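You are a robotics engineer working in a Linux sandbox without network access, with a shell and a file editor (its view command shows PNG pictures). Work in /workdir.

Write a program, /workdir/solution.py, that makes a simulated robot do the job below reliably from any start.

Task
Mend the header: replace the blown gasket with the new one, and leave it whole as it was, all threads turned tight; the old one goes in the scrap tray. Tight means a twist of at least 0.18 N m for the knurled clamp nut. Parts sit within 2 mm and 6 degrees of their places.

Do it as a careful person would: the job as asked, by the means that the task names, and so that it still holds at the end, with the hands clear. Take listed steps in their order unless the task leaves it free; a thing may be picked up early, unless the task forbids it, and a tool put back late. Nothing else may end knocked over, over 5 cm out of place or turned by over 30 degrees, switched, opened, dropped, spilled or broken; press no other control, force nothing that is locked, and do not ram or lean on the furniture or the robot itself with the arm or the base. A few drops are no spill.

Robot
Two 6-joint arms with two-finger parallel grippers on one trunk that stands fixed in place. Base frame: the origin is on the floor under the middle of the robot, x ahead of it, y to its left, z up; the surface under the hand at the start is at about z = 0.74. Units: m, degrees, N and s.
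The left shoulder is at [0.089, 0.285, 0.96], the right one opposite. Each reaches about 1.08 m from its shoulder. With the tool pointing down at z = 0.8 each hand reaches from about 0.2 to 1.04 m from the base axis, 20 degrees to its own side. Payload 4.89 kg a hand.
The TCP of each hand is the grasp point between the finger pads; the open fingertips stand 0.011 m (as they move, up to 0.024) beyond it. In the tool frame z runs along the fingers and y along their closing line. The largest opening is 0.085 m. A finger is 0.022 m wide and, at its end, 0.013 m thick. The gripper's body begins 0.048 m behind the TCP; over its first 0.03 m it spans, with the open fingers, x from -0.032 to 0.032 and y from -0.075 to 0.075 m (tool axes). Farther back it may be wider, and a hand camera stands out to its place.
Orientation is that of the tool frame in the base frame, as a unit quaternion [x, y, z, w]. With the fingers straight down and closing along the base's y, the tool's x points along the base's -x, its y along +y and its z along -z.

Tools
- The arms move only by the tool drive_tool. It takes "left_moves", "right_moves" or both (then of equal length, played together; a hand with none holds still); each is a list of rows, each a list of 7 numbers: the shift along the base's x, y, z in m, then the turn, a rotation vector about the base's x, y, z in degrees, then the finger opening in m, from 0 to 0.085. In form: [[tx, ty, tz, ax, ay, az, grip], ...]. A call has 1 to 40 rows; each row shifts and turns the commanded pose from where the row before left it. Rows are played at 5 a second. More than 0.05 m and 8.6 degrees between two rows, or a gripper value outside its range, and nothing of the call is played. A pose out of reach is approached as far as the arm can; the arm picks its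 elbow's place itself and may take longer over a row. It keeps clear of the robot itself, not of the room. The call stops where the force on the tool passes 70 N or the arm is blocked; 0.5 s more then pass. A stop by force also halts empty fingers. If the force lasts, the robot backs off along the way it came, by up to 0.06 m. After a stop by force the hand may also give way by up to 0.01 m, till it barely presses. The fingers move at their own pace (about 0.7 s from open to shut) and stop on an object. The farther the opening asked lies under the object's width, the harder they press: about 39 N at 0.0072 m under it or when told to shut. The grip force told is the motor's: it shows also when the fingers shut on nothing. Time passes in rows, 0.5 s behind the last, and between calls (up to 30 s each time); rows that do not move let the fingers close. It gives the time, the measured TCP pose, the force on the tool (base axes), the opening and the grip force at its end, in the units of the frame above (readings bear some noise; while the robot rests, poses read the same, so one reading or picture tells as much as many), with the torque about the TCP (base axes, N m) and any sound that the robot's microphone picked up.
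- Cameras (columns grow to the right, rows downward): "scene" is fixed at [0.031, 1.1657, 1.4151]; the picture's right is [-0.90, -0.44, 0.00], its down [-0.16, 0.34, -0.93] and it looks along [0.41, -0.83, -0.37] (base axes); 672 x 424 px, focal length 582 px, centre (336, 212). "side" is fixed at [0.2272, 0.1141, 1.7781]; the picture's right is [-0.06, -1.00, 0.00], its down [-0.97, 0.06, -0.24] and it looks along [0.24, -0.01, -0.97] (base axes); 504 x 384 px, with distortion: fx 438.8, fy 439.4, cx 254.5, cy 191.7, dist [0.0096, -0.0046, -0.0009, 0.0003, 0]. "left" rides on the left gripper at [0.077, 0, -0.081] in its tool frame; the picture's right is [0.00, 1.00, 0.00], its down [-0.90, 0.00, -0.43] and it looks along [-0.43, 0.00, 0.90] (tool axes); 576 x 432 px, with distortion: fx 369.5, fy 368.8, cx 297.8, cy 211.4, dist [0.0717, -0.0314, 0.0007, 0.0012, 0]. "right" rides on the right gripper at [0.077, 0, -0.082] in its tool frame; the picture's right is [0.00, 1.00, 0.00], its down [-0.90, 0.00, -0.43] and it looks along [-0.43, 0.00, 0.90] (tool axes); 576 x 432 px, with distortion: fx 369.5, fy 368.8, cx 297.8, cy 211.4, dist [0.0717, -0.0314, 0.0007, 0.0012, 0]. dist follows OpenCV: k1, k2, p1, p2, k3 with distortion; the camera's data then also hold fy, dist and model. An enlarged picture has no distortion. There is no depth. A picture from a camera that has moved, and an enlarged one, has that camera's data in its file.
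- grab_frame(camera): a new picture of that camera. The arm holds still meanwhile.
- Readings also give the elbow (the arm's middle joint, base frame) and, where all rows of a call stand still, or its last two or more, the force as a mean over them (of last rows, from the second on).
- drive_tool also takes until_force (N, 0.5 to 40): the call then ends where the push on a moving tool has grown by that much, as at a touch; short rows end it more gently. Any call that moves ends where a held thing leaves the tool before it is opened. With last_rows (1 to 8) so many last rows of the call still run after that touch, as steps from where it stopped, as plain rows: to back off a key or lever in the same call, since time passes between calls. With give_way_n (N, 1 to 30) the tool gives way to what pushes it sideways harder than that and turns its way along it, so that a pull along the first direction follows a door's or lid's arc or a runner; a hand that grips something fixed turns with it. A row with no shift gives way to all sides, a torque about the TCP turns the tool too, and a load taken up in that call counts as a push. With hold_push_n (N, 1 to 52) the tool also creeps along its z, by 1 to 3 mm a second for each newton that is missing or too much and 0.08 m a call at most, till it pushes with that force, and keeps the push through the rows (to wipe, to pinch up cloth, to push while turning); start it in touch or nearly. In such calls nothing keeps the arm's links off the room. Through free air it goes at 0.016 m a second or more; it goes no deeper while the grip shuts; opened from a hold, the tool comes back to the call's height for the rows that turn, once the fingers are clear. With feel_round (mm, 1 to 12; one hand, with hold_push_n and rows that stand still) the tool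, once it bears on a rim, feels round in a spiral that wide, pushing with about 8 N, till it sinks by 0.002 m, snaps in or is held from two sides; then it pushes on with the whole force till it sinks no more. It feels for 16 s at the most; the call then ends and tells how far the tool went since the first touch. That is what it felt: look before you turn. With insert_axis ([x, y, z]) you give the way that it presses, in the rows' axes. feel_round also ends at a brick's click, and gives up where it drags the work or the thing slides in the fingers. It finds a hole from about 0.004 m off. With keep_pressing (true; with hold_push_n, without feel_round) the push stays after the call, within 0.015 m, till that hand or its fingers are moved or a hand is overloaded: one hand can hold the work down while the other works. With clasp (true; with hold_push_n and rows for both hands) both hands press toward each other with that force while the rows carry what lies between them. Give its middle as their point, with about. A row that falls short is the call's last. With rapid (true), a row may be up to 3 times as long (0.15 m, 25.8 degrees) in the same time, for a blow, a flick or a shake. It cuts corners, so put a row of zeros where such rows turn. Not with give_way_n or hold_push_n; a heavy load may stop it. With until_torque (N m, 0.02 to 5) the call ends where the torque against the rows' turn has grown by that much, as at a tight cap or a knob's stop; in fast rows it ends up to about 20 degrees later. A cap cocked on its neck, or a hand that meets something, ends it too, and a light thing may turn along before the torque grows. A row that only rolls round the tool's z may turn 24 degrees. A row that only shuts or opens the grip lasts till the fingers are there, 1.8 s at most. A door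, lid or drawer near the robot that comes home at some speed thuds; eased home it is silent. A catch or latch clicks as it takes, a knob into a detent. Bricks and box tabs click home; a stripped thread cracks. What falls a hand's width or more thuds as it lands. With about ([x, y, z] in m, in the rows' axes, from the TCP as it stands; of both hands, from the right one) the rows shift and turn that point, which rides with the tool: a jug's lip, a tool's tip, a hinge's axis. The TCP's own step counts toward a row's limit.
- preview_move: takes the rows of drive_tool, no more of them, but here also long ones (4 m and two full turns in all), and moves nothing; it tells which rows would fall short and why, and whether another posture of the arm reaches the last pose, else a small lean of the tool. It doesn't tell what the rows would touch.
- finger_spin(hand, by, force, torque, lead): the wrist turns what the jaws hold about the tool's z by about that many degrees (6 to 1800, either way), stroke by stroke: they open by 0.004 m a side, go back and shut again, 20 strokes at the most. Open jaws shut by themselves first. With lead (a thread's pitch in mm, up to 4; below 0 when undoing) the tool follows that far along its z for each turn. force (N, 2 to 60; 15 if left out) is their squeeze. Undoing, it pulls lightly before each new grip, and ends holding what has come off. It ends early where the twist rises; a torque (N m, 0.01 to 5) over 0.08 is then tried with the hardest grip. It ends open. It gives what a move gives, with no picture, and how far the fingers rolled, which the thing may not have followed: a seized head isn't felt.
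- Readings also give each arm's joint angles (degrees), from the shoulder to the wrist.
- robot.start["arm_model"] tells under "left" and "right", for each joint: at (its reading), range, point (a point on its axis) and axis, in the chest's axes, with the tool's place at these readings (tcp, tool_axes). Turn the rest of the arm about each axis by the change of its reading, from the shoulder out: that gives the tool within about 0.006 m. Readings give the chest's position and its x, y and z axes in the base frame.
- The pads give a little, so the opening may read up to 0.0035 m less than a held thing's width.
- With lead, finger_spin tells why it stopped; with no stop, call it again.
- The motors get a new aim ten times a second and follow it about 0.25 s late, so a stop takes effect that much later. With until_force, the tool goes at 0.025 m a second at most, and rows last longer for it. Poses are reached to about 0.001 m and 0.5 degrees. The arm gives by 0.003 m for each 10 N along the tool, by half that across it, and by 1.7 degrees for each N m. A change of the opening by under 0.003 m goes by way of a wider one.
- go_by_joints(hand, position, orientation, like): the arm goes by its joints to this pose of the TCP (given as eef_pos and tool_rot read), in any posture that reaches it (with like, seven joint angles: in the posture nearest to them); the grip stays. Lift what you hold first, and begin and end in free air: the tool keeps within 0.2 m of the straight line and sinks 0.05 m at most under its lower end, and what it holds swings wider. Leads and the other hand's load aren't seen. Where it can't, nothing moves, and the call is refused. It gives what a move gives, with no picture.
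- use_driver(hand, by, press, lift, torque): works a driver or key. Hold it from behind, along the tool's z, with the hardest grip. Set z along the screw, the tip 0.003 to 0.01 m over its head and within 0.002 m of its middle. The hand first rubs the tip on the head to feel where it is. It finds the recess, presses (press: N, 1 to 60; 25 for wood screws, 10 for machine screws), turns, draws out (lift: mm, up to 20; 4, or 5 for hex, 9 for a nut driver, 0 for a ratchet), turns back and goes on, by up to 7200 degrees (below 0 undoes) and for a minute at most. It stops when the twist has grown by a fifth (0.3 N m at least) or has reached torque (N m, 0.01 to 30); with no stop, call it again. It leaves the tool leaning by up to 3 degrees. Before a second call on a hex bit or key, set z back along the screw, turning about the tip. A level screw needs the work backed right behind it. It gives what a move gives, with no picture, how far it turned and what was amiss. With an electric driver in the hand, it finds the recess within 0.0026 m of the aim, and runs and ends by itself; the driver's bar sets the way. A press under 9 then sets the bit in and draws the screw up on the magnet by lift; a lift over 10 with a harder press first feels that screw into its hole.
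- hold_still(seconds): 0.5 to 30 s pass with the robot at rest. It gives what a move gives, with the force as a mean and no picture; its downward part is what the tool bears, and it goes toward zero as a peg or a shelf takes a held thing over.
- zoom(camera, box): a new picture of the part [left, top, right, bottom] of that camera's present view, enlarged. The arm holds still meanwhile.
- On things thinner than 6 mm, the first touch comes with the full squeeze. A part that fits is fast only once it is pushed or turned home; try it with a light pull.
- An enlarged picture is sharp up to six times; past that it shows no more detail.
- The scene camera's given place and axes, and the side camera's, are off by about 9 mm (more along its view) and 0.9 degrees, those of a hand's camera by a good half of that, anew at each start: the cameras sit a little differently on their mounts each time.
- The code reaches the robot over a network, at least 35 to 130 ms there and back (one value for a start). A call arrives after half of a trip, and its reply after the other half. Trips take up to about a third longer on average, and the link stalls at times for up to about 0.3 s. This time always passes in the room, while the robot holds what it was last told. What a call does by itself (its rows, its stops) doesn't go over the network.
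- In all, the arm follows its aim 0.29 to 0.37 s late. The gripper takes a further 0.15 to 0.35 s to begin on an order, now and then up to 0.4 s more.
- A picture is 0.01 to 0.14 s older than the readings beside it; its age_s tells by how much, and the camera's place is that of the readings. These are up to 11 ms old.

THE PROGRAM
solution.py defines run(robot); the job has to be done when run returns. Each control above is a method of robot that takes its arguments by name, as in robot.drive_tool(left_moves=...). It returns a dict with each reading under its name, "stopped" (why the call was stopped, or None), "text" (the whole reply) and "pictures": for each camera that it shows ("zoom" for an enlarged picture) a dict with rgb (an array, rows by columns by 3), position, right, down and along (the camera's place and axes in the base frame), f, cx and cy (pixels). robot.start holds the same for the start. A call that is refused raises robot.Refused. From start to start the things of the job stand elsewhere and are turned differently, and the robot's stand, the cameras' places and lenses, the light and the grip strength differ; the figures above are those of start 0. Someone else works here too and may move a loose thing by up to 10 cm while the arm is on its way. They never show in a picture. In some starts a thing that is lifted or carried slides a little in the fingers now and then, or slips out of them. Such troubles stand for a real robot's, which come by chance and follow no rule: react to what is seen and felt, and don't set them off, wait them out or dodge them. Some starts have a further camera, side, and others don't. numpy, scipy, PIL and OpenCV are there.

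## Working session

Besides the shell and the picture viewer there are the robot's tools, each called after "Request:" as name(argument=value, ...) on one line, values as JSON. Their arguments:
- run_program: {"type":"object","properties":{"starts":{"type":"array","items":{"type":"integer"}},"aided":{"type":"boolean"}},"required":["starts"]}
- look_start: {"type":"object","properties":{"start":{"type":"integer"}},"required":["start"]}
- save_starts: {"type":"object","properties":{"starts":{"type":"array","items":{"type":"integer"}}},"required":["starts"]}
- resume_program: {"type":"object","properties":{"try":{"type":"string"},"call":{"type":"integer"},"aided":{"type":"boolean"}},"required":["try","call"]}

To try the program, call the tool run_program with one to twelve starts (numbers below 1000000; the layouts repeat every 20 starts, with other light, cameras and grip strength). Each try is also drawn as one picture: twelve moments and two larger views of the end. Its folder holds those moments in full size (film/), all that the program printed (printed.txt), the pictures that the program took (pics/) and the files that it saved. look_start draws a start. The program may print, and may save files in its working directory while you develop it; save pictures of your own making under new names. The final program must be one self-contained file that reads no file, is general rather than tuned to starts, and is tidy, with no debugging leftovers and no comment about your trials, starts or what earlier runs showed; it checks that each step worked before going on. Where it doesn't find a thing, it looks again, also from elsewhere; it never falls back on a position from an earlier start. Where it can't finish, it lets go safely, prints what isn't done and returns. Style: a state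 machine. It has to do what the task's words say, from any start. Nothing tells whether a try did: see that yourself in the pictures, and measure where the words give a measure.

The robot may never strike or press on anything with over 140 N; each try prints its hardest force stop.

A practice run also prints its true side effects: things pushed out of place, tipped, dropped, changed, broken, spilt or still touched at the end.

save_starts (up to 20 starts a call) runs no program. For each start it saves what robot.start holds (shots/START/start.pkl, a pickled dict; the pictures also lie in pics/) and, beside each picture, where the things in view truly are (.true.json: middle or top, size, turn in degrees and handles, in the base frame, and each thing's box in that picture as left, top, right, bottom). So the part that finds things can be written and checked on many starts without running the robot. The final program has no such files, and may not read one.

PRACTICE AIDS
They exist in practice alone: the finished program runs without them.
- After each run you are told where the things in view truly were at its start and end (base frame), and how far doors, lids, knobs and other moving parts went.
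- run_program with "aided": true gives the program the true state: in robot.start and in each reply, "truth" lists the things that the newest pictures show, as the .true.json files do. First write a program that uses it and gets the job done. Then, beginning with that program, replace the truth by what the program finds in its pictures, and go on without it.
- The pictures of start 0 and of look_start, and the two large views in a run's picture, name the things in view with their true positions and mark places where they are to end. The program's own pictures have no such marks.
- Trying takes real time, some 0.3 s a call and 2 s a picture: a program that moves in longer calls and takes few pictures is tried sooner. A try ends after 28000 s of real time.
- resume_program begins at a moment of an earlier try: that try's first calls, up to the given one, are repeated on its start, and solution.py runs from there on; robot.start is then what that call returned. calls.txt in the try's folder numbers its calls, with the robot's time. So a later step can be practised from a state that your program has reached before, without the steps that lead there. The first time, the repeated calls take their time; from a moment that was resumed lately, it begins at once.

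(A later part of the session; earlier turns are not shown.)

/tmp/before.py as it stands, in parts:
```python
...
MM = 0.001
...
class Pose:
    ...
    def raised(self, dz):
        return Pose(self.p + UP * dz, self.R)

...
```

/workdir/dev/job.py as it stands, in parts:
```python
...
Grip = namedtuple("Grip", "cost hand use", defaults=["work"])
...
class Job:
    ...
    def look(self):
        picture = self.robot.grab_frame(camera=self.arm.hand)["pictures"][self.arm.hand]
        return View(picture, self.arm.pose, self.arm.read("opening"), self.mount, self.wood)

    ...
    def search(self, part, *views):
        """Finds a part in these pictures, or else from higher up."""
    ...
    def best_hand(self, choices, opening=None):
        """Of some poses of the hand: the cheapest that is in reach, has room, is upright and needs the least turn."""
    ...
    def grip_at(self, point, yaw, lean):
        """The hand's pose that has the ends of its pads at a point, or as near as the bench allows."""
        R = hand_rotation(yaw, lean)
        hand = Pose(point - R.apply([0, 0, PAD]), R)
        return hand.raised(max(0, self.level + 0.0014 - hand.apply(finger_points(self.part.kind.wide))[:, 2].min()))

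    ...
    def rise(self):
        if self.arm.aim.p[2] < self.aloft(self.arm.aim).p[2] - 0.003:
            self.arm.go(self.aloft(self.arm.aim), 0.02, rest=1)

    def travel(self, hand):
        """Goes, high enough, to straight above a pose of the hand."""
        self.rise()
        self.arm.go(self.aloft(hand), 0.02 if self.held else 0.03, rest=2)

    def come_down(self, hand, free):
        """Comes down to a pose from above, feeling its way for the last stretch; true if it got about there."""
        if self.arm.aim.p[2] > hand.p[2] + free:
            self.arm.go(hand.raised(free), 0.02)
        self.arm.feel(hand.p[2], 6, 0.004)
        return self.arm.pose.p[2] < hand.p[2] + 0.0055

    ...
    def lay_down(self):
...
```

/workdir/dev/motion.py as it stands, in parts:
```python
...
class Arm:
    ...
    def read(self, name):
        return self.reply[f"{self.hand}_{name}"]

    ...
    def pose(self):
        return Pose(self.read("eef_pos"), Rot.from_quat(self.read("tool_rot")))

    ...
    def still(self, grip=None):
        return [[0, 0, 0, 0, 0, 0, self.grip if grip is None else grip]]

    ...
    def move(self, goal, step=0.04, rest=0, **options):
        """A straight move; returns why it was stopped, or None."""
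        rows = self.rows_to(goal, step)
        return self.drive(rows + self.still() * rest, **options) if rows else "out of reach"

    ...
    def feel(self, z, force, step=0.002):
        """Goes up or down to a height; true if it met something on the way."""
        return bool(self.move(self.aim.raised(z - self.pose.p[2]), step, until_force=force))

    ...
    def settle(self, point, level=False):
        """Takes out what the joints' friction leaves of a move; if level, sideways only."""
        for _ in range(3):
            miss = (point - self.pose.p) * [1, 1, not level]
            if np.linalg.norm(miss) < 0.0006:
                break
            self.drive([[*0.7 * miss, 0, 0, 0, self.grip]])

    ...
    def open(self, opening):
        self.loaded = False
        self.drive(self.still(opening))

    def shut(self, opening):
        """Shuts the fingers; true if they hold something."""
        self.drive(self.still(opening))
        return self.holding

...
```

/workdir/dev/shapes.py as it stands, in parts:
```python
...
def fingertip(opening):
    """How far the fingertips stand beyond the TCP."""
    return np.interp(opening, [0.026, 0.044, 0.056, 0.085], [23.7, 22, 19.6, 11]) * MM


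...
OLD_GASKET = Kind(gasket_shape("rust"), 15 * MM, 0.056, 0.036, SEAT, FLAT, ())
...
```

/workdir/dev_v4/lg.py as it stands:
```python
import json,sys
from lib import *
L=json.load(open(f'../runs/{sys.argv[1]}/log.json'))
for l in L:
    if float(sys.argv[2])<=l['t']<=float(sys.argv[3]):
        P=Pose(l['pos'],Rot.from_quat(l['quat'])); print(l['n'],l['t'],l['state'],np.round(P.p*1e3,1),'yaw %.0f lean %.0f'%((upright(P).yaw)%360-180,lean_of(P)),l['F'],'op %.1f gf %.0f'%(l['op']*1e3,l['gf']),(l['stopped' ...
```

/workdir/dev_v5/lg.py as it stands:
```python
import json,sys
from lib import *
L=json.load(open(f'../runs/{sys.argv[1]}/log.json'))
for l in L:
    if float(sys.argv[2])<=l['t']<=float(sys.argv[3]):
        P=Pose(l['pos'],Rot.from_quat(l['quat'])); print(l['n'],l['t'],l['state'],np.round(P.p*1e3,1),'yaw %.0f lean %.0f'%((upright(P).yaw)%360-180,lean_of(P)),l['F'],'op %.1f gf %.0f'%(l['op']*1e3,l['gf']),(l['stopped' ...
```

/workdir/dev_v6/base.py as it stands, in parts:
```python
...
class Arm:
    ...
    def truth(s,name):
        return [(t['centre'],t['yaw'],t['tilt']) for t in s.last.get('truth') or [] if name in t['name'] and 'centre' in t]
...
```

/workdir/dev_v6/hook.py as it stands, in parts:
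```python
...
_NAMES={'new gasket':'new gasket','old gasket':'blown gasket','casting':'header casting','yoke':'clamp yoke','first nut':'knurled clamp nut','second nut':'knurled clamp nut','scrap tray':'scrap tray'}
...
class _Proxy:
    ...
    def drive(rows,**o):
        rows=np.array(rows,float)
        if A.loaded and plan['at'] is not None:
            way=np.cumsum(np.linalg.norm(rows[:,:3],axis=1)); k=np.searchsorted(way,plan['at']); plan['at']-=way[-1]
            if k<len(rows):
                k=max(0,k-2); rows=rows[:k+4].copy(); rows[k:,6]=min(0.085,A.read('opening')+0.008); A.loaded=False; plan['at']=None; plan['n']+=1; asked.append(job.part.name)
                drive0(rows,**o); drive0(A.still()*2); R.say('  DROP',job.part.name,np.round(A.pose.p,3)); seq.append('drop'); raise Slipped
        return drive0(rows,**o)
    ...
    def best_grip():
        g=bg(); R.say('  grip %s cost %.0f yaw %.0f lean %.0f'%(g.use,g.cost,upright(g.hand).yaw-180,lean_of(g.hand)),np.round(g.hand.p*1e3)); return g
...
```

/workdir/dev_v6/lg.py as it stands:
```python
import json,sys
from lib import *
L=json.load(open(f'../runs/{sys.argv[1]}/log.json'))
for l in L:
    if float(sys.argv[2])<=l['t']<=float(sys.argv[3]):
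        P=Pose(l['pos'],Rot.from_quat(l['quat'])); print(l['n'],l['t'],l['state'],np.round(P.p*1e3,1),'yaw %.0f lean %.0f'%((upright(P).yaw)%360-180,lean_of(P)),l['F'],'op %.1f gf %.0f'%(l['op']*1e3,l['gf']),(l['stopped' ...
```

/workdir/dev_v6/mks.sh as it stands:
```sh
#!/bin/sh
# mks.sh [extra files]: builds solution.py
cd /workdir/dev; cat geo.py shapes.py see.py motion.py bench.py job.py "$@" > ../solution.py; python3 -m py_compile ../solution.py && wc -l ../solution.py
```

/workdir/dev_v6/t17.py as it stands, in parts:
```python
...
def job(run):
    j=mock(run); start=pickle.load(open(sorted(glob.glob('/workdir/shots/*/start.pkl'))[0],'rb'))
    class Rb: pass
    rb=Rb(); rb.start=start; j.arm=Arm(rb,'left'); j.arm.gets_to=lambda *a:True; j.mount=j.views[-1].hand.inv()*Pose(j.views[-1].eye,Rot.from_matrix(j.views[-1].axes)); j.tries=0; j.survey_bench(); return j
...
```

```bash
cd /workdir/dev; cat mk.py | head -20; ls ../runs/048_start86/p04[0-5]* ../runs/048_start86/p039*; python3 mk.py 2 1 048_start86/p039 048_start86/p040 048_start86/p041 048_start86/p045; python3 lg.py 048_start86 395 410 blown; grep -l "blown gasket\|old gasket" ../runs/*/printed.txt | head; for r in ../runs/*/; do if grep -q "push>0\|tight,lean" $r/solution.py 2>/dev/null; then echo $r; cut -c1-190 $r/printed.txt | tail -12; fi; done
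```

```text
import sys,glob,pickle,cv2,numpy as np
# usage: mk.py cols scale run/tag ... ; tag may carry :l,t,r,b
def get(spec):
    spec,*box=spec.split(':'); d,tag=spec.split('/'); k=0
    if '#' in tag: tag,k=tag.split('#'); k=int(k)
    f=sorted(glob.glob(f'/workdir/runs/{d}/*_{tag}.pkl') or glob.glob(f'/workdir/runs/{d}/{tag}*.pkl'))[k]
    im=pickle.load(open(f,'rb'))['rgb']
    if im.ndim<3: im=cv2.imdecode(im,1)
    im=np.ascontiguousarray(im[:,:,::-1])
    if box: l,t,r,b=map(int,box[0].split(',')); im=cv2.resize(im[t:b,l:r],(576,432),interpolation=cv2.INTER_CUBIC)
    return cv2.resize(im,(576,432)),d.split('_')[1]+' '+f.split('/')[-1][:-4]
cols,sc=int(sys.argv[1]),float(sys.argv[2]); ims=[]
for s in sys.argv[3:]:
    im,n=get(s); im=cv2.resize(im,None,fx=sc,fy=sc,interpolation=cv2.INTER_AREA); cv2.putText(im,n,(4,14),0,0.5,(0,255,255),1); ims.append(im)
while len(ims)%cols: ims.append(ims[0]*0)
cv2.imwrite('/workdir/pics/m.png',np.vstack([np.hstack(ims[j:j+cols]) for j in range(0,len(ims),cols)]))
../runs/048_start86/p039_lift_oldgasket.pkl
../runs/048_start86/p040_recover_oldgasket.pkl
../runs/048_start86/p041_recover_oldgasket.pkl
../runs/048_start86/p042_recover_oldgasket.pkl
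../runs/048_start86/p043_recover_oldgasket.pkl
../runs/048_start86/p044_recover_oldgasket.pkl
../runs/048_start86/p045_find_oldgasket.pkl
228 395.6 grasp [576.5 175.5 789.9] yaw -91 lean 0 [-1.0, 0.3, -0.6] op 56.6 gf 0   [[0.576, 0.174, 0.771], -90.0, 0]
230 397.4 grasp [576.5 175.6 789.9] yaw -91 lean 0 [0.5, -1.0, -0.6] op 43.9 gf 26   [[0.576, 0.174, 0.771], -90.0, 0]
231 402.3 lift [577.1 174.2 891.4] yaw -91 lean 0 [0.3, -0.2, 0.0] op 43.9 gf 26   [[0.577, 0.173, 0.872], -90.0, 0]
232 403.2 lift [577.  174.2 891.2] yaw -91 lean 0 [-0.9, 0.6, -0.3] op 43.9 gf 26   [[0.577, 0.173, 0.872], -90.0, 0]
235 405.2 scrap [528.9 126.6 891.1] yaw -91 lean 0 [-0.6, 0.6, -0.1] op 36.4 gf 0 the held thing left the tool; the comman  [[0.529, 0.136, 0.75], -101.0, 25]
236 406.7 recover [529.3 126.9 891.3] yaw -91 lean 0 [-0.3, 0.1, -0.1] op 56.0 gf 0   [[0.529, 0.136, 0.75], -101.0, 25]
237 407.8 recover [528.8 128.2 909.8] yaw -91 lean 0 [-0.6, -0.1, -0.4] op 56.0 gf 0   [[0.529, 0.136, 0.75], -101.0, 25]
238 408.7 recover [528.7 128.2 909.7] yaw -91 lean 0 [0.5, 0.7, 0.5] op 56.0 gf 0   [[0.529, 0.136, 0.75], -101.0, 25]
../runs/002_start0/printed.txt
../runs/023_start18/printed.txt
../runs/023_start27/printed.txt
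../runs/023_start28/printed.txt
../runs/023_start29/printed.txt
../runs/023_start30/printed.txt
../runs/024_start18/printed.txt
../runs/024_start26/printed.txt
../runs/024_start27/printed.txt
../runs/024_start29/printed.txt
../runs/033_start53/
pushed [ 432 -196  757] y-90.0 t0 -> [426  75 798] y-90.0 t0 tries 3 51 s
pushed [ 458 -162  757] y-46.0 t0 -> [427  75 798] y-90.0 t0 tries 3 42 s
pushed [ 460 -162  757] y-45.0 t0 -> [427  75 798] y-89.0 t0 tries 3 48 s
pushed [ 460 -162  757] y-45.0 t0 -> [427  75 798] y-90.0 t0 tries 3 49 s
t 718 previews 72 {'find': 20, 'drop': 0, 'recover': 0, 'set_right': 0, 'drag': 0, 'back_off': 0}
../runs/034_start52/
Stopped: the old gasket is nowhere to be seen. Not done: old gasket to the tray, new gasket to the header, casting to the header, yoke to the header, first nut to the header, second nut to t
t 483 previews 12 {'find': 0, 'drop': 0, 'recover': 0, 'set_right': 0, 'drag': 0, 'back_off': 0}
../runs/035_start53/
pushed [320  61 751] y-1.0 t83 -> [427  75 798] y89.0 t0 tries 2 63 s
pushed [335  67 751] y59.0 t83 -> [427  75 798] y90.0 t0 tries 4 123 s
pushed [332  82 751] y121.0 t83 -> [427  75 798] y90.0 t0 tries 7 151 s
pushed [329  60 751] y29.0 t83 -> [427  74 798] y90.0 t0 tries 3 78 s
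t 975 previews 144 {'find': 22, 'drop': 0, 'recover': 0, 'set_right': 2, 'drag': 0, 'back_off': 0}
../runs/036_start52/
The header is mended.
t 937 previews 73 {'find': 15, 'drop': 0, 'recover': 0, 'set_right': 0, 'drag': 0, 'back_off': 1}
../runs/037_start52/
0.049 -3 0.036 0 0 z 761.1 F 0.7 -> 764.7 F 9.6 op 36.5 gf 2 [ 707 -113  741] y-135.0 t0 | op 36.2 gf 0 [ 707 -113  741] y-135.0 t0
0.049 -8 0.036 0 0 z 761.0 F 0.0 -> 764.7 F 11.2 op 36.3 gf 3 [ 707 -114  741] y-135.0 t0 | op 35.9 gf 0 [ 707 -114  741] y-135.0 t0
0.049 6 0.036 0 0 z 761.3 F -0.2 -> 764.9 F 8.2 op 35.7 gf 1 [ 708 -114  741] y-135.0 t0 | op 34.7 gf 0 [ 708 -114  741] y-135.0 t0
0.049 15 0.036 0 0 z 761.2 F 1.0 -> 764.7 F 14.2 op 36.3 gf 3 [ 708 -114  741] y-135.0 t0 | op 35.1 gf 0 [ 707 -114  741] y-135.0 t0
0.049 30 0.036 0 0 z 761.3 F 0.2 -> 764.0 F 30.9 op 38.2 gf 6 [ 707 -114  741] y-135.0 t0 | op 35.5 gf 0 [ 707 -114  741] y-135.0 t0
0.049 -3 0.04 0 0 z 761.1 F 0.3 -> 764.2 F 7.8 op 39.7 gf 1 [ 708 -115  741] y-135.0 t0 | op 39.7 gf 0 [ 708 -115  741] y-135.0 t0
0.049 -15 0.04 0 0 z 761.2 F 1.2 -> 763.8 F 14.8 op 40.3 gf 4 [ 709 -116  741] y-135.0 t0 | op 39.2 gf 0 [ 709 -116  741] y-134.0 t0
0.049 -4 0.036 5 0 z 761.9 F 0.7 -> 765.4 F 9.0 op 36.0 gf 2 [ 708 -115  741] y-135.0 t0 | op 35.6 gf 0 [ 708 -115  741] y-135.0 t0
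0.049 -4 0.036 25 0 z 763.6 F 0.9 -> 766.9 F 9.4 op 35.9 gf 0 [ 707 -116  741] y-135.0 t0 | op 35.6 gf 0 [ 707 -116  741] y-135.0 t0
0.042 -4 0.025 0 0.028 z 762.3 F 0.3 -> 765.6 F 9.8 op 24.8 gf 1 [ 707 -115  741] y-135.0 t0 | op 24.8 gf 0 [ 707 -115  741] y-135.0 t0
0.049 3 0.036 0 0 z 761.1 F -0.8 -> 764.7 F 3.7 op 36.1 gf 0 [ 707 -115  741] y-135.0 t0 | op 36.1 gf 0 [ 707 -115  741] y-135.0 t0
t 688 previews 60 {'find': 3, 'drop': 0, 'recover': 0, 'set_right': 0, 'drag': 0, 'back_off': 0}
../runs/038_start52/
0.049 -2 0.043 0 0 z 761.0 F 0.1 -> 761.9 F 3.5 op 43.8 gf 0 [ 707 -115  741] y-135.0 t0 | op 44.1 gf 0 [ 707 -115  741] y-135.0 t0
0.049 -2 0.0425 0 0 z 760.9 F 1.0 -> 762.1 F 3.0 op 43.1 gf 2 [ 707 -115  741] y-135.0 t0 | op 42.3 gf 0 [ 707 -115  741] y-135.0 t0
0.049 -2 0.042 0 0 z 761.1 F -0.1 -> 763.5 F 4.8 op 41.9 gf 1 [ 707 -115  741] y-135.0 t0 | op 41.8 gf 0 [ 707 -115  741] y-135.0 t0
0.049 -2 0.0415 0 0 z 761.3 F 0.8 -> 763.8 F 6.8 op 41.6 gf 4 [ 706 -114  742] y-135.0 t2 | op 40.9 gf 0 [ 705 -113  741] y-135.0 t0
0.049 -2 0.041 0 0 z 761.2 F 1.2 -> 763.8 F 4.6 op 40.6 gf 0 [ 705 -113  741] y-135.0 t1 | op 40.6 gf 0 [ 704 -113  741] y-135.0 t0
0.049 -8 0.0425 0 0 z 761.2 F 0.7 -> 761.9 F 5.4 op 42.8 gf 1 [691 -97 762] y-136.0 t90 | op 42.8 gf 0 [692 -97 762] y-136.0 t90
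0.049 -8 0.0415 0 0 z 772.2 F 0.2 -> 770.3 F 0.4 op 41.5 gf 0 [692 -97 762] y-136.0 t90 | op 41.5 gf 0 [692 -97 762] y-136.0 t90
0.049 0 0.042 0 0 z 773.1 F 0.5 -> 773.2 F -1.0 op 41.6 gf 0 [692 -97 762] y-136.0 t90 | op 41.6 gf 0 [692 -97 762] y-136.0 t90
0.049 -4 0.042 20 0 z 772.6 F -1.0 -> 770.7 F 0.4 op 41.6 gf 0 [692 -97 762] y-136.0 t90 | op 41.6 gf 0 [692 -97 762] y-136.0 t90
0.049 -4 0.0435 0 0 z 772.5 F 1.2 -> 771.6 F -0.3 op 43.6 gf 0 [692 -97 762] y-136.0 t90 | op 43.6 gf 0 [692 -97 762] y-136.0 t90
t 677 previews 56 {'find': 3, 'drop': 0, 'recover': 0, 'set_right': 0, 'drag': 0, 'back_off': 0}
```

View /workdir/pics/m.png

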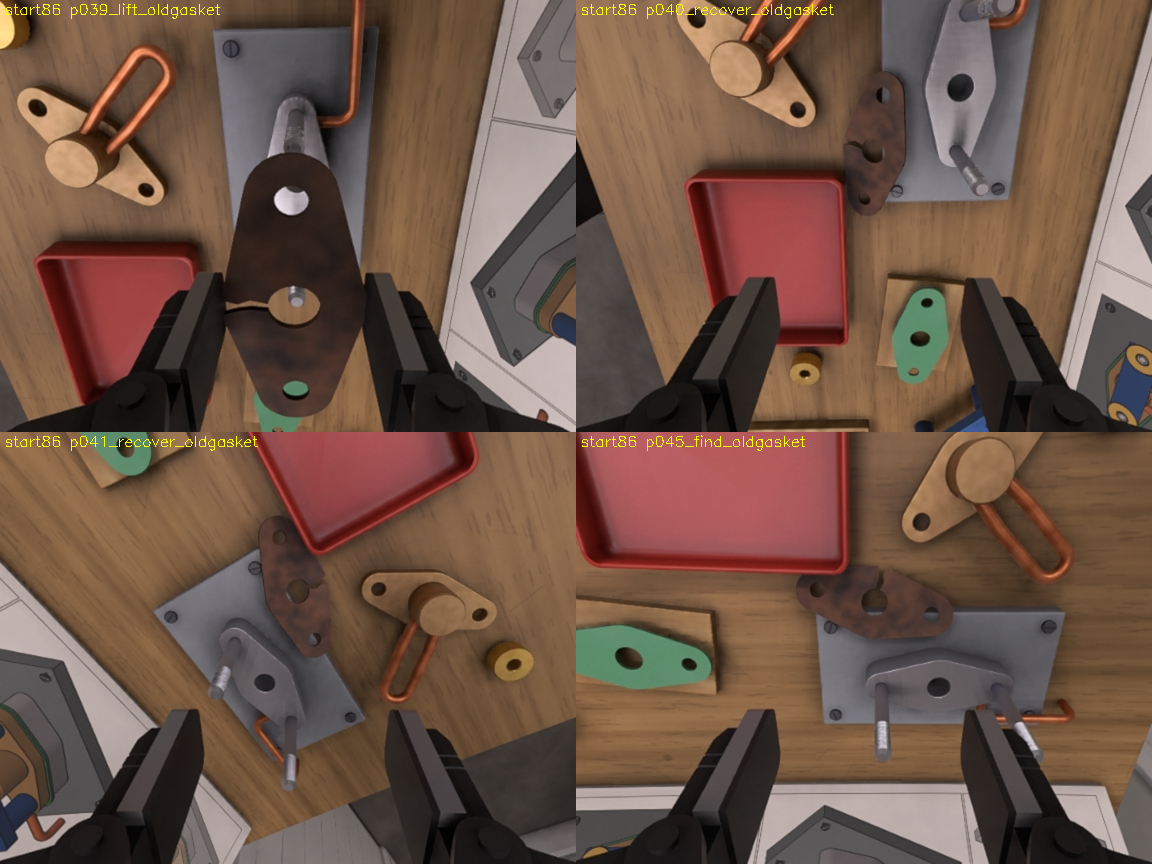

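```bash
cd /workdir; python3 - <<'E'
import glob,re,numpy as np,collections
D=collections.defaultdict(list)
for f in sorted(glob.glob('runs/*/trace.txt')):
    L=open(f).read().split('\n')
    for i,l in enumerate(L):
        m=re.search(r' LIFT (old|new) gasket',l)
        if m:
            for k in L[i+1:i+40]:
                h=re.search(r'hold True \[\s*(\S+)\s+(\S+)\s+(\S+?)\s*\]',k)
                if h: D[m.group(1)].append((float(h.group(3)),f.split('/')[1])); break
for k,v in D.items():
    v.sort(); print(k,len(v),'median',v[len(v)//2][0],v[-7:])
E
grep -v "preview" runs/048_start86/trace.txt | awk '$1>=352 && $1<=377' | cut -c1-150 | tail -22; cd dev; python3 lg.py 048_start86 362 380 blown; python3 mk.py 2 0.8 048_start86/p036 048_start86/p038
```

```text
old 81 median 15.4 [(18.7, '023_start26'), (19.5, '039_start69'), (20.2, '025_start36'), (20.3, '028_start38'), (20.3, '048_start86'), (21.2, '029_start50'), (22.3, '048_start98')]
new 74 median 17.1 [(19.1, '039_start72'), (19.2, '028_start32'), (19.5, '022_start32'), (19.5, '039_start69'), (19.9, '036_start52'), (21.6, '024_start37'), (22.0, '024_start37')]
362 #208     fit 0.84 paint 0.98 [458.2 186.6 738.6] tilt 1
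362 #208     fit 0.83 paint 0.98 [458.5 186.4 740.2] tilt 1
362 #208   search casting at [458.5 186.4 740.2] yaw -45.0 tilt 0.8 err [-0.  -0.3  1. ] 0.0 tilt 0
362 #208 FIND old gasket the tray at [577.  175.1 769.9] yaw -89.9 tilt 0.0 err [ 1.   1.1 -0.1] 0.1 tilt 0
362 #210   grip work cost 17 yaw -270 lean 0 [577. 175. 785.]
365 #212   pic p035_find_oldgasket
365 #212     fit 0.82 paint 0.96 [576.4 174.5 770.3] tilt 0
365 #212     fit 0.69 paint 0.96 [576.8 175.1 769.8] tilt 0
365 #212     fit 0.82 paint 0.96 [576.4 174.5 770.3] tilt 0
365 #212     fit 0.69 paint 0.96 [576.8 175.1 769.8] tilt 0
365 #212     fit 0.84 paint 0.95 [576.3 173.6 772.5] tilt 1
365 #212     fit 0.62 paint 0.96 [576.8 175.1 770.6] tilt 1
365 #212     fit 0.69 paint 0.00 [575.2 182.  758.3] tilt 0
365 #212     fit 0.81 paint 0.96 [576.4 174.5 770.2] tilt 0
365 #212     fit 0.69 paint 0.96 [576.8 175.1 769.8] tilt 0
365 #212   search old gasket at [576.8 175.1 769.8] yaw -89.6 tilt 0.2 err [ 0.8  1.1 -0.2] 0.4 tilt 0
365 #212 GRASP old gasket the tray at [576.8 175.1 769.8] yaw -89.6 tilt 0.2 err [ 0.8  1.1 -0.2] 0.4 tilt 0
365 #214   grip work cost 17 yaw -270 lean 0 [577. 175. 785.]
376 #218   pic p036_grasp_oldgasket
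376 #218     fit 0.83 paint 0.95 [576.3 174.5 770. ] tilt 0
376 #218 FIND old gasket the tray at [576.8 175.1 769.8] yaw -89.6 tilt 0.2 err [ 0.8  1.1 -0.2] 0.4 tilt 0
376 #219   grip work cost 19 yaw -90 lean 0 [577. 175. 785.]
211 365.4 find [577.3 176.5 890.8] yaw 90 lean 0 [-0.1, -1.1, -0.4] op 56.6 gf 0   [[0.576, 0.174, 0.771], -90.0, 0]
215 372.3 grasp [577.9 175.7 824.4] yaw 90 lean -0 [0.0, 0.2, 0.5] op 56.6 gf 0   [[0.576, 0.174, 0.771], -90.0, 0]
216 375.0 grasp [578.7 174.4 784.9] yaw 90 lean 0 [0.4, -0.2, -0.1] op 56.6 gf 0   [[0.576, 0.174, 0.771], -90.0, 0]
217 375.9 grasp [577.3 175.4 785. ] yaw 90 lean 0 [0.1, 1.3, 0.6] op 56.6 gf 0   [[0.576, 0.174, 0.771], -90.0, 0]
220 379.2 find [576.5 175.2 889.5] yaw 90 lean 0 [-0.4, 0.2, 0.2] op 56.6 gf 0   [[0.576, 0.174, 0.771], -90.0, 0]
```

View /workdir/pics/m.png

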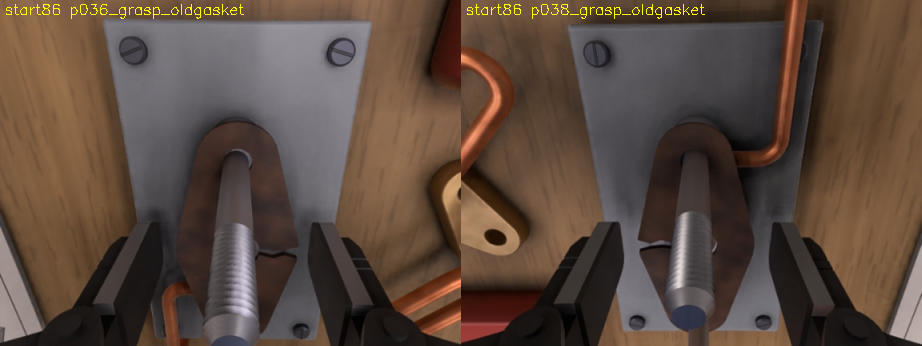

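```bash
cd /workdir; grep -A8 "GRASP old gasket" runs/048_start98/trace.txt | grep -v "  fit\|pic\|preview" | cut -c1-150; t=$(grep "LIFT old gasket" runs/048_start98/trace.txt | head -1 | cut -d' ' -f1); cd dev; python3 lg.py 048_start98 $((t-3)) $((t+24)) blown; grep -A8 "GRASP new gasket" ../runs/024_start37/trace.txt | grep -v "  fit\|pic\|preview" | cut -c1-150; cat mkres.py; cat x4.py | head -30
```

```text
485 #274 GRASP old gasket the tray at [427.  175.3 772.6] yaw -89.2 tilt 1.0 err [1.  0.3 2.6] 0.8 tilt 0
485 #277   grip work cost 13 yaw -89 lean 0 [427. 175. 792.]
498 #282 FIND old gasket the tray at [427.1 175.4 772.2] yaw -89.1 tilt 1.1 err [-0.9  0.3  2.2] 0.9 tilt 0
498 #284   grip work cost 16 yaw -269 lean 0 [427. 175. 791.]
--
506 #287 GRASP old gasket the tray at [427.3 175.4 769.5] yaw -90.0 tilt 0.3 err [-0.7  0.4 -0.5] -0.0 tilt 0
506 #288   grip work cost 16 yaw -270 lean 0 [427. 175. 785.]
512 #292 FIND old gasket the tray at [427.3 175.4 769.5] yaw -90.0 tilt 0.3 err [-0.7  0.4 -0.5] -0.0 tilt 0
512 #293   grip work cost 19 yaw -90 lean 0 [427. 175. 785.]
--
521 #296 GRASP old gasket the tray at [427.4 175.3 770.8] yaw -89.7 tilt 0.5 err [-0.6  0.3  0.8] 0.3 tilt 0
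521 #298   grip work cost 22 yaw -270 lean 10 [427. 178. 791.]
536 #305 LIFT old gasket the tray at [427.3 175.4 770.4] yaw -89.4 tilt 0.4 err [0.3 0.4 0.4] 0.6 tilt 0
302 533.0 grasp [427.7 176.9 790.8] yaw 90 lean 10 [0.7, -0.1, -0.1] op 55.9 gf 0   [[0.428, 0.175, 0.771], -90.0, 0]
303 533.9 grasp [427.4 177.8 790.7] yaw 90 lean 10 [0.3, 0.5, -0.5] op 55.9 gf 0   [[0.428, 0.175, 0.771], -90.0, 0]
305 536.1 grasp [427.4 177.8 790.8] yaw 90 lean 10 [0.9, -0.6, -0.5] op 44.0 gf 39   [[0.427, 0.175, 0.771], -90.0, 0]
306 540.8 lift [427.9 177.3 890.2] yaw 90 lean 10 [0.0, -0.8, -0.2] op 44.0 gf 39   [[0.428, 0.175, 0.87], -90.0, 0]
307 541.6 lift [428.  177.3 890.2] yaw 90 lean 10 [-0.1, -1.1, 0.1] op 44.0 gf 39   [[0.428, 0.175, 0.87], -90.0, 0]
310 545.2 scrap [318.5   3.9 891.3] yaw 96 lean 11 [-0.2, 0.4, 0.1] op 43.3 gf 36   [[0.318, 0.001, 0.875], -83.0, 2]
313 546.8 scrap [315.4   1.9 890.3] yaw 97 lean 11 [-0.3, -0.4, 0.4] op 43.3 gf 37   [[0.316, 0.0, 0.874], -83.0, 1]
316 548.6 scrap [315.9   2.1 818.5] yaw 96 lean 11 [-0.1, -0.5, -0.2] op 43.3 gf 37   [[0.316, 0.0, 0.802], -83.0, 1]
317 551.7 scrap [316.2   1.9 772.8] yaw 96 lean 11 [-0.2, 0.2, 0.6] op 43.3 gf 37   [[0.316, 0.0, 0.757], -83.0, 1]
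318 553.3 scrap [316.3   2.  768. ] yaw 96 lean 11 [0.5, -0.8, 0.6] op 43.3 gf 37 the force on the tool changed by as much  [[0.316, 0.0, 0.752], -83.0, 1]
319 554.6 scrap [316.3   2.  768. ] yaw 96 lean 11 [0.5, 0.0, -0.6] op 56.9 gf 0   [[0.316, 0.0, 0.745], -84.0, 0]
320 556.8 scrap [316.7   1.9 891.1] yaw 96 lean 11 [-0.9, -0.9, -0.3] op 56.9 gf 0   [[0.316, 0.0, 0.745], -84.0, 0]
326 560.0 find [316.1   1.4 890.5] yaw 120 lean 0 [-1.1, -0.3, -0.3] op 56.9 gf 0   [[0.316, 0.0, 0.745], -84.0, 0]
553 #214 GRASP new gasket the header at [513.9 -87.4 757. ] yaw -79.7 tilt 0.6 err [-0.1 -0.4 -1. ] 0.3 tilt 0
560 #218 LIFT new gasket the header at [513.9 -87.4 757. ] yaw -79.7 tilt 0.5 err [-0.1 -0.4 -1. ] 0.3 tilt 1
567 #220   DROP new gasket [ 0.515 -0.087  0.882]
567 #220 RECOVER new gasket the header at [513.9 -87.4 757. ] yaw -79.7 tilt 0.5 err [-1.1 -0.4 -1. ] 0.3 tilt 0
570 #224   search new gasket at [515.3 -87.1 757.6] yaw -79.9 tilt 0.1 err [ 0.3 -0.1 -0.4] 0.1 tilt 0
--
574 #226 GRASP new gasket the header at [515.3 -86.7 757.5] yaw -79.9 tilt 0.2 err [ 0.3  0.3 -0.5] 0.1 tilt 0
582 #230 LIFT new gasket the header at [515.6 -87.  757.3] yaw -79.8 tilt 0.2 err [ 0.6 -0.  -0.7] 0.2 tilt 1
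588 #233   hold True [-0.5  0.  18.6] at [517.1 -85.8 872.1] yaw -79.8 tilt 0.9 err [ 0.1 -0.8 -1.9] 0.2 tilt 1
588 #233 PUT_ON new gasket the header at [517.1 -85.8 872.1] yaw -79.8 tilt 0.9 err [ 0.1 -0.8 -1.9] 0.2 tilt 1
--
616 #258 GRASP new gasket the header at [527.2 125.2 772.7] yaw -91.2 tilt 0.7 err [-0.8 -0.8  2.7] -1.2 tilt 0
631 #264 LIFT new gasket the header at [527.  125.2 772.2] yaw -91.2 tilt 0.8 err [ 0.  -0.8  2.2] -1.2 tilt 0
636 #267   hold True [-0.2  0.  21.6] at [528.2 124.6 870.4] yaw -89.9 tilt 0.9 err [ 0.2 -0.4 -1.6] 0.1 tilt 2
--
654 #280 GRASP new gasket the header at [527.2 125.2 772.4] yaw -91.2 tilt 0.7 err [-0.8 -0.8  2.4] -1.2 tilt 0
669 #287 LIFT new gasket the header at [527.1 125.2 771.7] yaw -90.9 tilt 0.9 err [0.1 0.2 1.7] -0.9 tilt 0
674 #290   hold True [-0.4  0.  22. ] at [527.9 124.8 868. ] yaw -89.8 tilt 1.3 err [-0.1 -0.2 -2. ] 0.2 tilt 1
--
687 #300 GRASP new gasket the header at [606.9 143.8 740. ] yaw -104.3 tilt 0.6 err [-0.2 -0.2 -0. ] -0.3 tilt 180
691 #302   stop [0.6064, 0.1395, 0.7834] [0.4, 0.3, 0.5] [0.01, 0.0, -0.03] the force on the tool changed by as much as was asked; the c
691 #302 FIND new gasket the header at [606.9 143.8 740. ] yaw -104.3 tilt 0.6 err [-0.2 -0.2 -0. ] -0.3 tilt 180
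700 #305   search new gasket at [606.4 143.8 739.9] yaw -104.3 tilt 0.4 err [-0.6 -0.2 -0.1] -0.3 tilt 180
700 #305 GRASP new gasket the header at [606.4 143.8 739.9] yaw -104.3 tilt 0.4 err [-0.6 -0.2 -0.1] -0.3 tilt 180
705 #307   stop [0.6079, 0.1388, 0.7848] [0.7, 0.2, -1.0] [0.01, 0.0, 0.01] the force on the tool changed by as much as was asked; the c
705 #307 FIND new gasket the header at [606.4 143.8 739.9] yaw -104.3 tilt 0.4 err [-0.6 -0.2 -0.1] -0.3 tilt 180
709 #310   search new gasket at [606.8 143.7 739.9] yaw -104.2 tilt 0.4 err [-0.2 -0.3 -0.1] -0.2 tilt 180
709 #310 GRASP new gasket the header at [606.8 143.7 739.9] yaw -104.2 tilt 0.4 err [-0.2 -0.3 -0.1] -0.2 tilt 180
715 #313   stop [0.6077, 0.1386, 0.7819] [1.1, -0.1, 0.1] [0.01, 0.01, -0.02] the force on the tool changed by as much as was asked; the c
715 #313 FIND new gasket the header at [606.8 143.7 739.9] yaw -104.2 tilt 0.4 err [-0.2 -0.3 -0.1] -0.2 tilt 180
724 #316   search new gasket at [606.7 143.7 739.9] yaw -104.3 tilt 0.4 err [-0.3 -0.3 -0.1] -0.3 tilt 180
724 #316 GRASP new gasket the header at [606.7 143.7 739.9] yaw -104.3 tilt 0.4 err [-0.3 -0.3 -0.1] -0.3 tilt 180
730 #319   stop [0.6094, 0.1451, 0.7841] [0.5, -0.4, 0.7] [-0.03, 0.0, 0.0] the force on the tool changed by as much as was asked; the c
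730 #319 FIND new gasket the header at [606.7 143.7 739.9] yaw -104.3 tilt 0.4 err [-0.3 -0.3 -0.1] -0.3 tilt 180
738 #322   search new gasket at [606.8 143.9 739.9] yaw -104.3 tilt 0.4 err [-0.2 -0.1 -0.1] -0.3 tilt 180
738 #322 GRASP new gasket the header at [606.8 143.9 739.9] yaw -104.3 tilt 0.4 err [-0.2 -0.1 -0.1] -0.3 tilt 180
748 #325   stop [0.6084, 0.14, 0.7785] [-1.7, -0.3, 2.1] [-0.02, -0.11, -0.04] the force on the tool changed by as much as was asked; the c
748 #325 FIND new gasket the header at [606.8 143.9 739.9] yaw -104.3 tilt 0.4 err [-0.2 -0.1 -0.1] -0.3 tilt 180
752 #328   search new gasket at [607.  144.  739.8] yaw -104.3 tilt 0.4 err [-0.  -0.  -0.2] -0.3 tilt 180
752 #328 GRASP new gasket the header at [607.  144.  739.8] yaw -104.3 tilt 0.4 err [-0.  -0.  -0.2] -0.3 tilt 180
757 #330   stop [0.6071, 0.1386, 0.7762] [-2.2, 0.7, 1.5] [-0.05, -0.11, -0.01] the force on the tool changed by as much as was asked; the c
757 #330 FIND new gasket the header at [607.  144.  739.8] yaw -104.3 tilt 0.4 err [-0.  -0.  -0.2] -0.3 tilt 180
766 #333   search new gasket at [606.7 144.  739.8] yaw -104.3 tilt 0.3 err [-0.3 -0.  -0.2] -0.3 tilt 180
766 #333 GRASP new gasket the header at [606.7 144.  739.8] yaw -104.3 tilt 0.3 err [-0.3 -0.  -0.2] -0.3 tilt 180
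772 #336   stop [0.6096, 0.1454, 0.7825] [-0.6, -0.8, 0.2] [-0.01, -0.06, -0.03] the force on the tool changed by as much as was asked; the c
772 #336 FIND new gasket the header at [606.7 144.  739.8] yaw -104.3 tilt 0.3 err [-0.3 -0.  -0.2] -0.3 tilt 180
776 #339   search new gasket at [606.6 144.  739.8] yaw -104.2 tilt 0.2 err [-0.4  0.  -0.2] -0.2 tilt 180
776 #339 GRASP new gasket the header at [606.6 144.  739.8] yaw -104.2 tilt 0.2 err [-0.4  0.  -0.2] -0.2 tilt 180
780 #341   stop [0.6111, 0.1455, 0.7843] [-2.1, 0.5, 1.3] [-0.04, -0.06, 0.0] the force on the tool changed by as much as was asked; the c
780 #341 FIND new gasket the header at [606.6 144.  739.8] yaw -104.2 tilt 0.2 err [-0.4  0.  -0.2] -0.2 tilt 180
788 #344   search new gasket at [606.7 143.6 739.9] yaw -104.3 tilt 0.2 err [-0.3 -0.4 -0.1] -0.3 tilt 180
788 #344 GRASP new gasket the header at [606.7 143.6 739.9] yaw -104.3 tilt 0.2 err [-0.3 -0.4 -0.1] -0.3 tilt 180
792 #346   stop [0.6101, 0.1451, 0.783] [-0.9, -0.7, -0.2] [-0.01, 0.0, -0.07] the force on the tool changed by as much as was asked; the c
792 #346 FIND new gasket the header at [606.7 143.6 739.9] yaw -104.3 tilt 0.2 err [-0.3 -0.4 -0.1] -0.3 tilt 180
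801 #349   search new gasket at [606.8 144.2 739.7] yaw -104.2 tilt 0.1 err [-0.2  0.2 -0.3] -0.2 tilt 180
801 #349 GRASP new gasket the header at [606.8 144.2 739.7] yaw -104.2 tilt 0.1 err [-0.2  0.2 -0.3] -0.2 tilt 180
806 #351   stop [0.607, 0.1394, 0.7751] [-1.9, 0.0, 0.5] [-0.02, -0.04, -0.04] the force on the tool changed by as much as was asked; the c
806 #351 FIND new gasket the header at [606.8 144.2 739.7] yaw -104.2 tilt 0.1 err [-0.2  0.2 -0.3] -0.2 tilt 180
810 #354   search new gasket at [606.7 143.9 739.8] yaw -104.3 tilt 0.1 err [-0.3 -0.1 -0.2] -0.3 tilt 180
810 #354 GRASP new gasket the header at [606.7 143.9 739.8] yaw -104.3 tilt 0.1 err [-0.3 -0.1 -0.2] -0.3 tilt 180
816 #357   stop [0.6075, 0.1453, 0.7778] [-1.6, 0.2, 0.6] [-0.02, -0.03, -0.01] the force on the tool changed by as much as was asked; the c
816 #357 FIND new gasket the header at [606.7 143.9 739.8] yaw -104.3 tilt 0.1 err [-0.3 -0.1 -0.2] -0.3 tilt 180
824 #360   search new gasket at [606.9 143.7 739.8] yaw -104.3 tilt 0.1 err [-0.1 -0.3 -0.2] -0.3 tilt 180
824 #360 GRASP new gasket the header at [606.9 143.7 739.8] yaw -104.3 tilt 0.1 err [-0.1 -0.3 -0.2] -0.3 tilt 180
830 #363   stop [0.6064, 0.1403, 0.7742] [-1.3, -0.1, 2.2] [-0.04, -0.13, -0.03] the force on the tool changed by as much as was asked; the c
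830 #363 FIND new gasket the header at [606.9 143.7 739.8] yaw -104.3 tilt 0.1 err [-0.1 -0.3 -0.2] -0.3 tilt 180
840 #366   search new gasket at [607.1 144.1 739.7] yaw -104.2 tilt 0.0 err [ 0.1  0.1 -0.3] -0.2 tilt 180
840 #366 GRASP new gasket the header at [607.1 144.1 739.7] yaw -104.2 tilt 0.0 err [ 0.1  0.1 -0.3] -0.2 tilt 180
850 #369   stop [0.6083, 0.1468, 0.7801] [-1.4, -0.8, 0.6] [-0.06, -0.14, -0.03] the force on the tool changed by as much as was asked; the c
850 #369 FIND new gasket the header at [607.1 144.1 739.7] yaw -104.2 tilt 0.0 err [ 0.1  0.1 -0.3] -0.2 tilt 180
858 #372   search new gasket at [606.5 144.2 739.8] yaw -104.2 tilt 0.2 err [-0.5  0.2 -0.2] -0.2 tilt 180
858 #372 GRASP new gasket the header at [606.5 144.2 739.8] yaw -104.2 tilt 0.2 err [-0.5  0.2 -0.2] -0.2 tilt 180
863 #374   stop [0.6065, 0.1381, 0.7747] [-0.7, 0.5, 0.4] [0.0, -0.06, -0.05] the force on the tool changed by as much as was asked; the c
863 #374 FIND new gasket the header at [606.5 144.2 739.8] yaw -104.2 tilt 0.2 err [-0.5  0.2 -0.2] -0.2 tilt 180
867 #377   search new gasket at [606.8 144.  739.8] yaw -104.3 tilt 0.2 err [-0.2 -0.  -0.2] -0.3 tilt 180
867 #377 GRASP new gasket the header at [606.8 144.  739.8] yaw -104.3 tilt 0.2 err [-0.2 -0.  -0.2] -0.3 tilt 180
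874 #380   stop [0.6063, 0.138, 0.774] [-0.8, -0.7, 1.2] [0.02, -0.08, -0.06] the force on the tool changed by as much as was asked; the c
874 #380 FIND new gasket the header at [606.8 144.  739.8] yaw -104.3 tilt 0.2 err [-0.2 -0.  -0.2] -0.3 tilt 180
883 #383   search new gasket at [606.8 143.9 739.8] yaw -104.2 tilt 0.1 err [-0.2 -0.1 -0.2] -0.2 tilt 180
883 #383 GRASP new gasket the header at [606.8 143.9 739.8] yaw -104.2 tilt 0.1 err [-0.2 -0.1 -0.2] -0.2 tilt 180
888 #385   stop [0.6065, 0.139, 0.7741] [-1.1, -1.4, 1.6] [0.02, -0.08, -0.11] the force on the tool changed by as much as was asked; the c
888 #385 FIND new gasket the header at [606.8 143.9 739.8] yaw -104.2 tilt 0.1 err [-0.2 -0.1 -0.2] -0.2 tilt 180
892 #388   search new gasket at [606.7 143.9 739.9] yaw -104.2 tilt 0.3 err [-0.3 -0.1 -0.1] -0.2 tilt 180
892 #388 GRASP new gasket the header at [606.7 143.9 739.9] yaw -104.2 tilt 0.3 err [-0.3 -0.1 -0.1] -0.2 tilt 180
898 #391   stop [0.6072, 0.1437, 0.777] [-1.0, 0.0, 1.4] [-0.04, -0.08, -0.02] the force on the tool changed by as much as was asked; the c
898 #391 FIND new gasket the header at [606.7 143.9 739.9] yaw -104.2 tilt 0.3 err [-0.3 -0.1 -0.1] -0.2 tilt 180
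906 #394   search new gasket at [606.7 143.9 739.7] yaw -104.3 tilt 0.1 err [-0.3 -0.1 -0.3] -0.3 tilt 180
906 #394 GRASP new gasket the header at [606.7 143.9 739.7] yaw -104.3 tilt 0.1 err [-0.3 -0.1 -0.3] -0.3 tilt 180
910 #396   stop [0.6089, 0.1431, 0.7801] [-0.6, -0.3, 0.5] [-0.01, 0.0, 0.02] the force on the tool changed by as much as was asked; the c
910 #396 FIND new gasket the header at [606.7 143.9 739.7] yaw -104.3 tilt 0.1 err [-0.3 -0.1 -0.3] -0.3 tilt 180
914 #399   search new gasket at [606.7 143.8 739.8] yaw -104.3 tilt 0.1 err [-0.3 -0.2 -0.2] -0.3 tilt 180
914 #399 GRASP new gasket the header at [606.7 143.8 739.8] yaw -104.3 tilt 0.1 err [-0.3 -0.2 -0.2] -0.3 tilt 180
918 #401   stop [0.6082, 0.1432, 0.7792] [-2.1, 0.3, 0.2] [-0.02, -0.06, 0.03] the force on the tool changed by as much as was asked; the c
918 #401 FIND new gasket the header at [606.7 143.8 739.8] yaw -104.3 tilt 0.1 err [-0.3 -0.2 -0.2] -0.3 tilt 180
926 #404   search new gasket at [606.6 143.7 739.9] yaw -104.3 tilt 0.2 err [-0.4 -0.3 -0.1] -0.3 tilt 180
926 #404 GRASP new gasket the header at [606.6 143.7 739.9] yaw -104.3 tilt 0.2 err [-0.4 -0.3 -0.1] -0.3 tilt 180
931 #406   stop [0.6071, 0.1431, 0.7771] [-0.1, 0.4, 0.8] [0.0, -0.02, -0.01] the force on the tool changed by as much as was asked; the c
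931 #406 FIND new gasket the header at [606.6 143.7 739.9] yaw -104.3 tilt 0.2 err [-0.4 -0.3 -0.1] -0.3 tilt 180
# mkres.py RUN CALL: writes resume.py with the job's state at the FIND at or before that call
from t17 import *
import re,base64,zlib
src=open('hook.py').read(); exec(src[src.index('def _pp'):src.index('def run(robot)')].replace('_json','json'))
run,call=sys.argv[1],int(sys.argv[2]); f=f'../runs/{run}/states.json'
if os.path.exists(f):
    S=json.load(open(f)); k=max(int(k) for k in S['states'] if int(k)<=call); d=S['states'][str(k)]; d['bench']=S['bench']; print('state at',k)
else:
    j=job(run); j.wood=j.views[-1].wood; by={p.name:p for p in j.parts}
    for l in open(f'../runs/{run}/trace.txt'):
        if int(l.split()[1][1:])>call: break
        m=re.search(r'(FIND|search) ([a-z ]+?) (the \w+ )?at \[(.*?)\] yaw (\S+) tilt (\S+)',l)
        if not m: continue
        p=by[m[2]]; p.pose=Pose(np.array(m[4].split(),float)*MM,turn('z',float(m[5]))*turn('x',float(m[6])))
        if m[1]=='FIND':
            while (j.steps[0][0].name,j.steps[0][1])!=(m[2],m[3].strip()):
                q,g=j.steps.pop(0); q.spot=q.pose if g=='the bench' else None
    d=_dump(j); d['bench']=_bench(j)
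d['arm_model']=pickle.load(open('../shots/0/start.pkl','rb'))['arm_model']
print(d['steps'][0],[(n,np.round(np.array(b[:3])*1e3)) for n,a,b,c in d['parts']])
t=[float(l.split()[1]) for l in open(f'../runs/{run}/calls.txt') if l.split()[0]==str(call)][0]
open('resume.py','a').write('RESUME[%r]='%t+'%r\n'%base64.b64encode(zlib.compress(json.dumps(d,default=lambda a:np.asarray(a).tolist()).encode())))
def EXPERIMENT(job,R):
    def go():
        for part in (job.parts[2],job.parts[0],job.parts[1]):
            for k in range(2):
                job.part=part; job.bad_grips=[]; job.arm.grip=part.kind.wide; job.travel(job.best_grip().hand); job.search(part,job.look()); p0=part.pose
                job.drag(); want=part.pose.p-p0.p; job.arm.grip=part.kind.wide; job.travel(job.best_grip().hand); job.search(part,job.look())
                print(part.name,'hand moved',np.round(want*1e3),'part moved',np.round((part.pose.p-p0.p)*1e3),'tilt %.0f'%part.pose.tilt)
        return None
    return go
```

```bash
cd /workdir; python3 - <<'E'
import glob,re,collections
C=collections.Counter(); W=collections.defaultdict(list)
for f in sorted(glob.glob('runs/0[34][0-9]_*/trace.txt')):
    if f.split('/')[1][:3] not in('039','040','048'): continue
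    L=open(f).read().split('\n'); cur=None
    for l in L:
        m=re.match(r'\d+ #\d+ ([A-Z_]+) ([a-z ]+?) (the \w+) at',l)
        if m:
            if cur and cur[0]=='GRASP':
                k=cur[1:]+(('ok' if m[1]=='LIFT' else 'retry-'+('pic' if pic else 'nopic')),); C[k]+=1
                if m[1]!='LIFT' and pic: W[cur[1:]].append(f.split('/')[1][:3]+'_'+f.split('start')[1][:2]+pic)
            cur=(m[1],m[2],m[3]); pic=None
        p=re.search(r'pic (p\d+)_grasp',l)
        if p: pic=p[1]
for k in sorted(C): print(k,C[k])
for k in W: print(k,W[k][:12])
E
cd dev; cat off.py; rm -f resume.py; python3 mkres.py 048_start86 218 | cut -c1-100
cat > x5.py <<'E'
def EXPERIMENT(job,R):
    part,arm=job.part,job.arm
    def T():
        t=R.truth[_NAMES[part.name]][0]; return '%s y%s t%s'%(np.round(np.array(t['centre'])*1e3).astype(int),t['yaw'],t['tilt'])
    def until(st,stop):
        while not stop(st):
            try: st=st()
            except Slipped: st=job.recover
        return st
    part.kind=part.kind._replace(hold=0.011)
    until(job.find,lambda st: st==job.scrap); job.goal='the bench'; job.lay_down(); part.kind=OLD_GASKET
    for wide,clear,tight,lean in [(.049,0.6,.036,0),(.049,0.3,.036,0),(.049,0.0,.036,0),(.049,0.9,.036,0),(.049,0.3,.04,0),(.049,0.6,.04,0),(.049,0.3,.036,10),(.049,0.3,.036,25),(.049,0.3,0,0),(.049,0.6,.036,25)]:
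        job.tries=0; job.bad_grips=[]; arm.grip=wide; job.travel(job.best_grip().hand); job.search(part,job.look())
        if 10<part.pose.tilt<170: print('not flat',T()); break
        h=job.best_hand([Grip(0,job.grip_at(part.pose.p,part.pose.yaw+a,lean).raised(0.003)) for a in (0,180)]).hand
        job.travel(h); job.come_down(h.raised(0.002),0.04); arm.settle(h.p,level=True); arm.feel(h.p[2]-0.008,3,0.001); arm.drive(arm.still()*2); z=arm.pose.p[2]; f=arm.read('wrist_force')[2]
        want=z+fingertip(0.044)-fingertip(arm.read('opening'))+clear*MM
        for _ in range(6):
            miss=want-arm.pose.p[2]
            if abs(miss)<0.00012: break
            arm.drive([[0,0,0.8*miss,0,0,0,arm.grip]]+arm.still())
        z1=arm.pose.p[2]; arm.shut(tight)
        a='z %.1f F %s hover %.1f -> %.1f F %s op %.1f gf %.0f'%(z*1e3,f,z1*1e3,arm.pose.p[2]*1e3,arm.read('wrist_force')[2],arm.read('opening')*1e3,arm.read('grasp_force'))+' '+T()
        z=arm.aim; arm.move(z.raised(0.02),0.004,rest=2); print(wide,clear,tight,lean,a,'| op %.1f gf %.0f'%(arm.read('opening')*1e3,arm.read('grasp_force')),T(),flush=True)
        if R.truth['blown gasket'][0]['centre'][2]>0.745: arm.feel(z.p[2]+0.001,4,0.002)
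        arm.open(part.kind.wide); job.rise()
    return None
E
./mks.sh hook.py resume.py x5.py
```

```text
('casting', 'the bench', 'ok') 36
('casting', 'the bench', 'retry-nopic') 12
('casting', 'the header', 'ok') 39
('casting', 'the header', 'retry-nopic') 4
('casting', 'the header', 'retry-pic') 12
('first nut', 'the bench', 'ok') 18
('first nut', 'the bench', 'retry-nopic') 3
('first nut', 'the header', 'ok') 36
('first nut', 'the header', 'retry-nopic') 1
('first nut', 'the header', 'retry-pic') 2
('new gasket', 'the header', 'ok') 31
('new gasket', 'the header', 'retry-nopic') 17
('old gasket', 'the tray', 'ok') 33
('old gasket', 'the tray', 'retry-pic') 5
('second nut', 'the bench', 'ok') 24
('second nut', 'the header', 'ok') 32
('yoke', 'the bench', 'ok') 50
('yoke', 'the header', 'ok') 37
('old gasket', 'the tray') ['039_68p035', '039_70p032', '048_86p036', '048_98p052', '048_98p054']
('casting', 'the header') ['040_75p050', '048_95p081', '048_95p083', '048_95p085', '048_95p087', '048_95p091', '048_95p093', '048_95p095', '048_95p100', '048_95p102', '048_95p104', '048_95p109']
('first nut', 'the header') ['040_84p090', '048_90p068']
from lib import *
src=open('hook.py').read(); exec(src[src.index('def _pp'):src.index('def run(robot)')].replace('_json','json'))
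START=pickle.load(open('../shots/0/start.pkl','rb'))
def offline(run,call):
    S=json.load(open(f'../runs/{run}/states.json')); k=max(int(k) for k in S['states'] if int(k)<=call); d=S['states'][str(k)]; d['bench']=S['bench']
    class Rb: start=START
    j=Job(Rb()); _restore(j,d); j.arm.gets_to=lambda *a:True; return j
def show(j):
    t0=time.time(); g=j.best_grip(); return g,'%s cost %4.0f yaw %4.0f lean %3.0f at %s %.1fs'%(g.use,g.cost,(upright(g.hand).yaw)%360-180,lean_of(g.hand),(j.part.pose.inv().apply(g.hand.apply([0,0,PAD]))*1e3).round(),time.time()-t0)
state at 218
['old gasket', 'the tray'] [('first nut', array([467., -53., 740.])), ('second nut', array([428., 25
1848 ../solution.py
```

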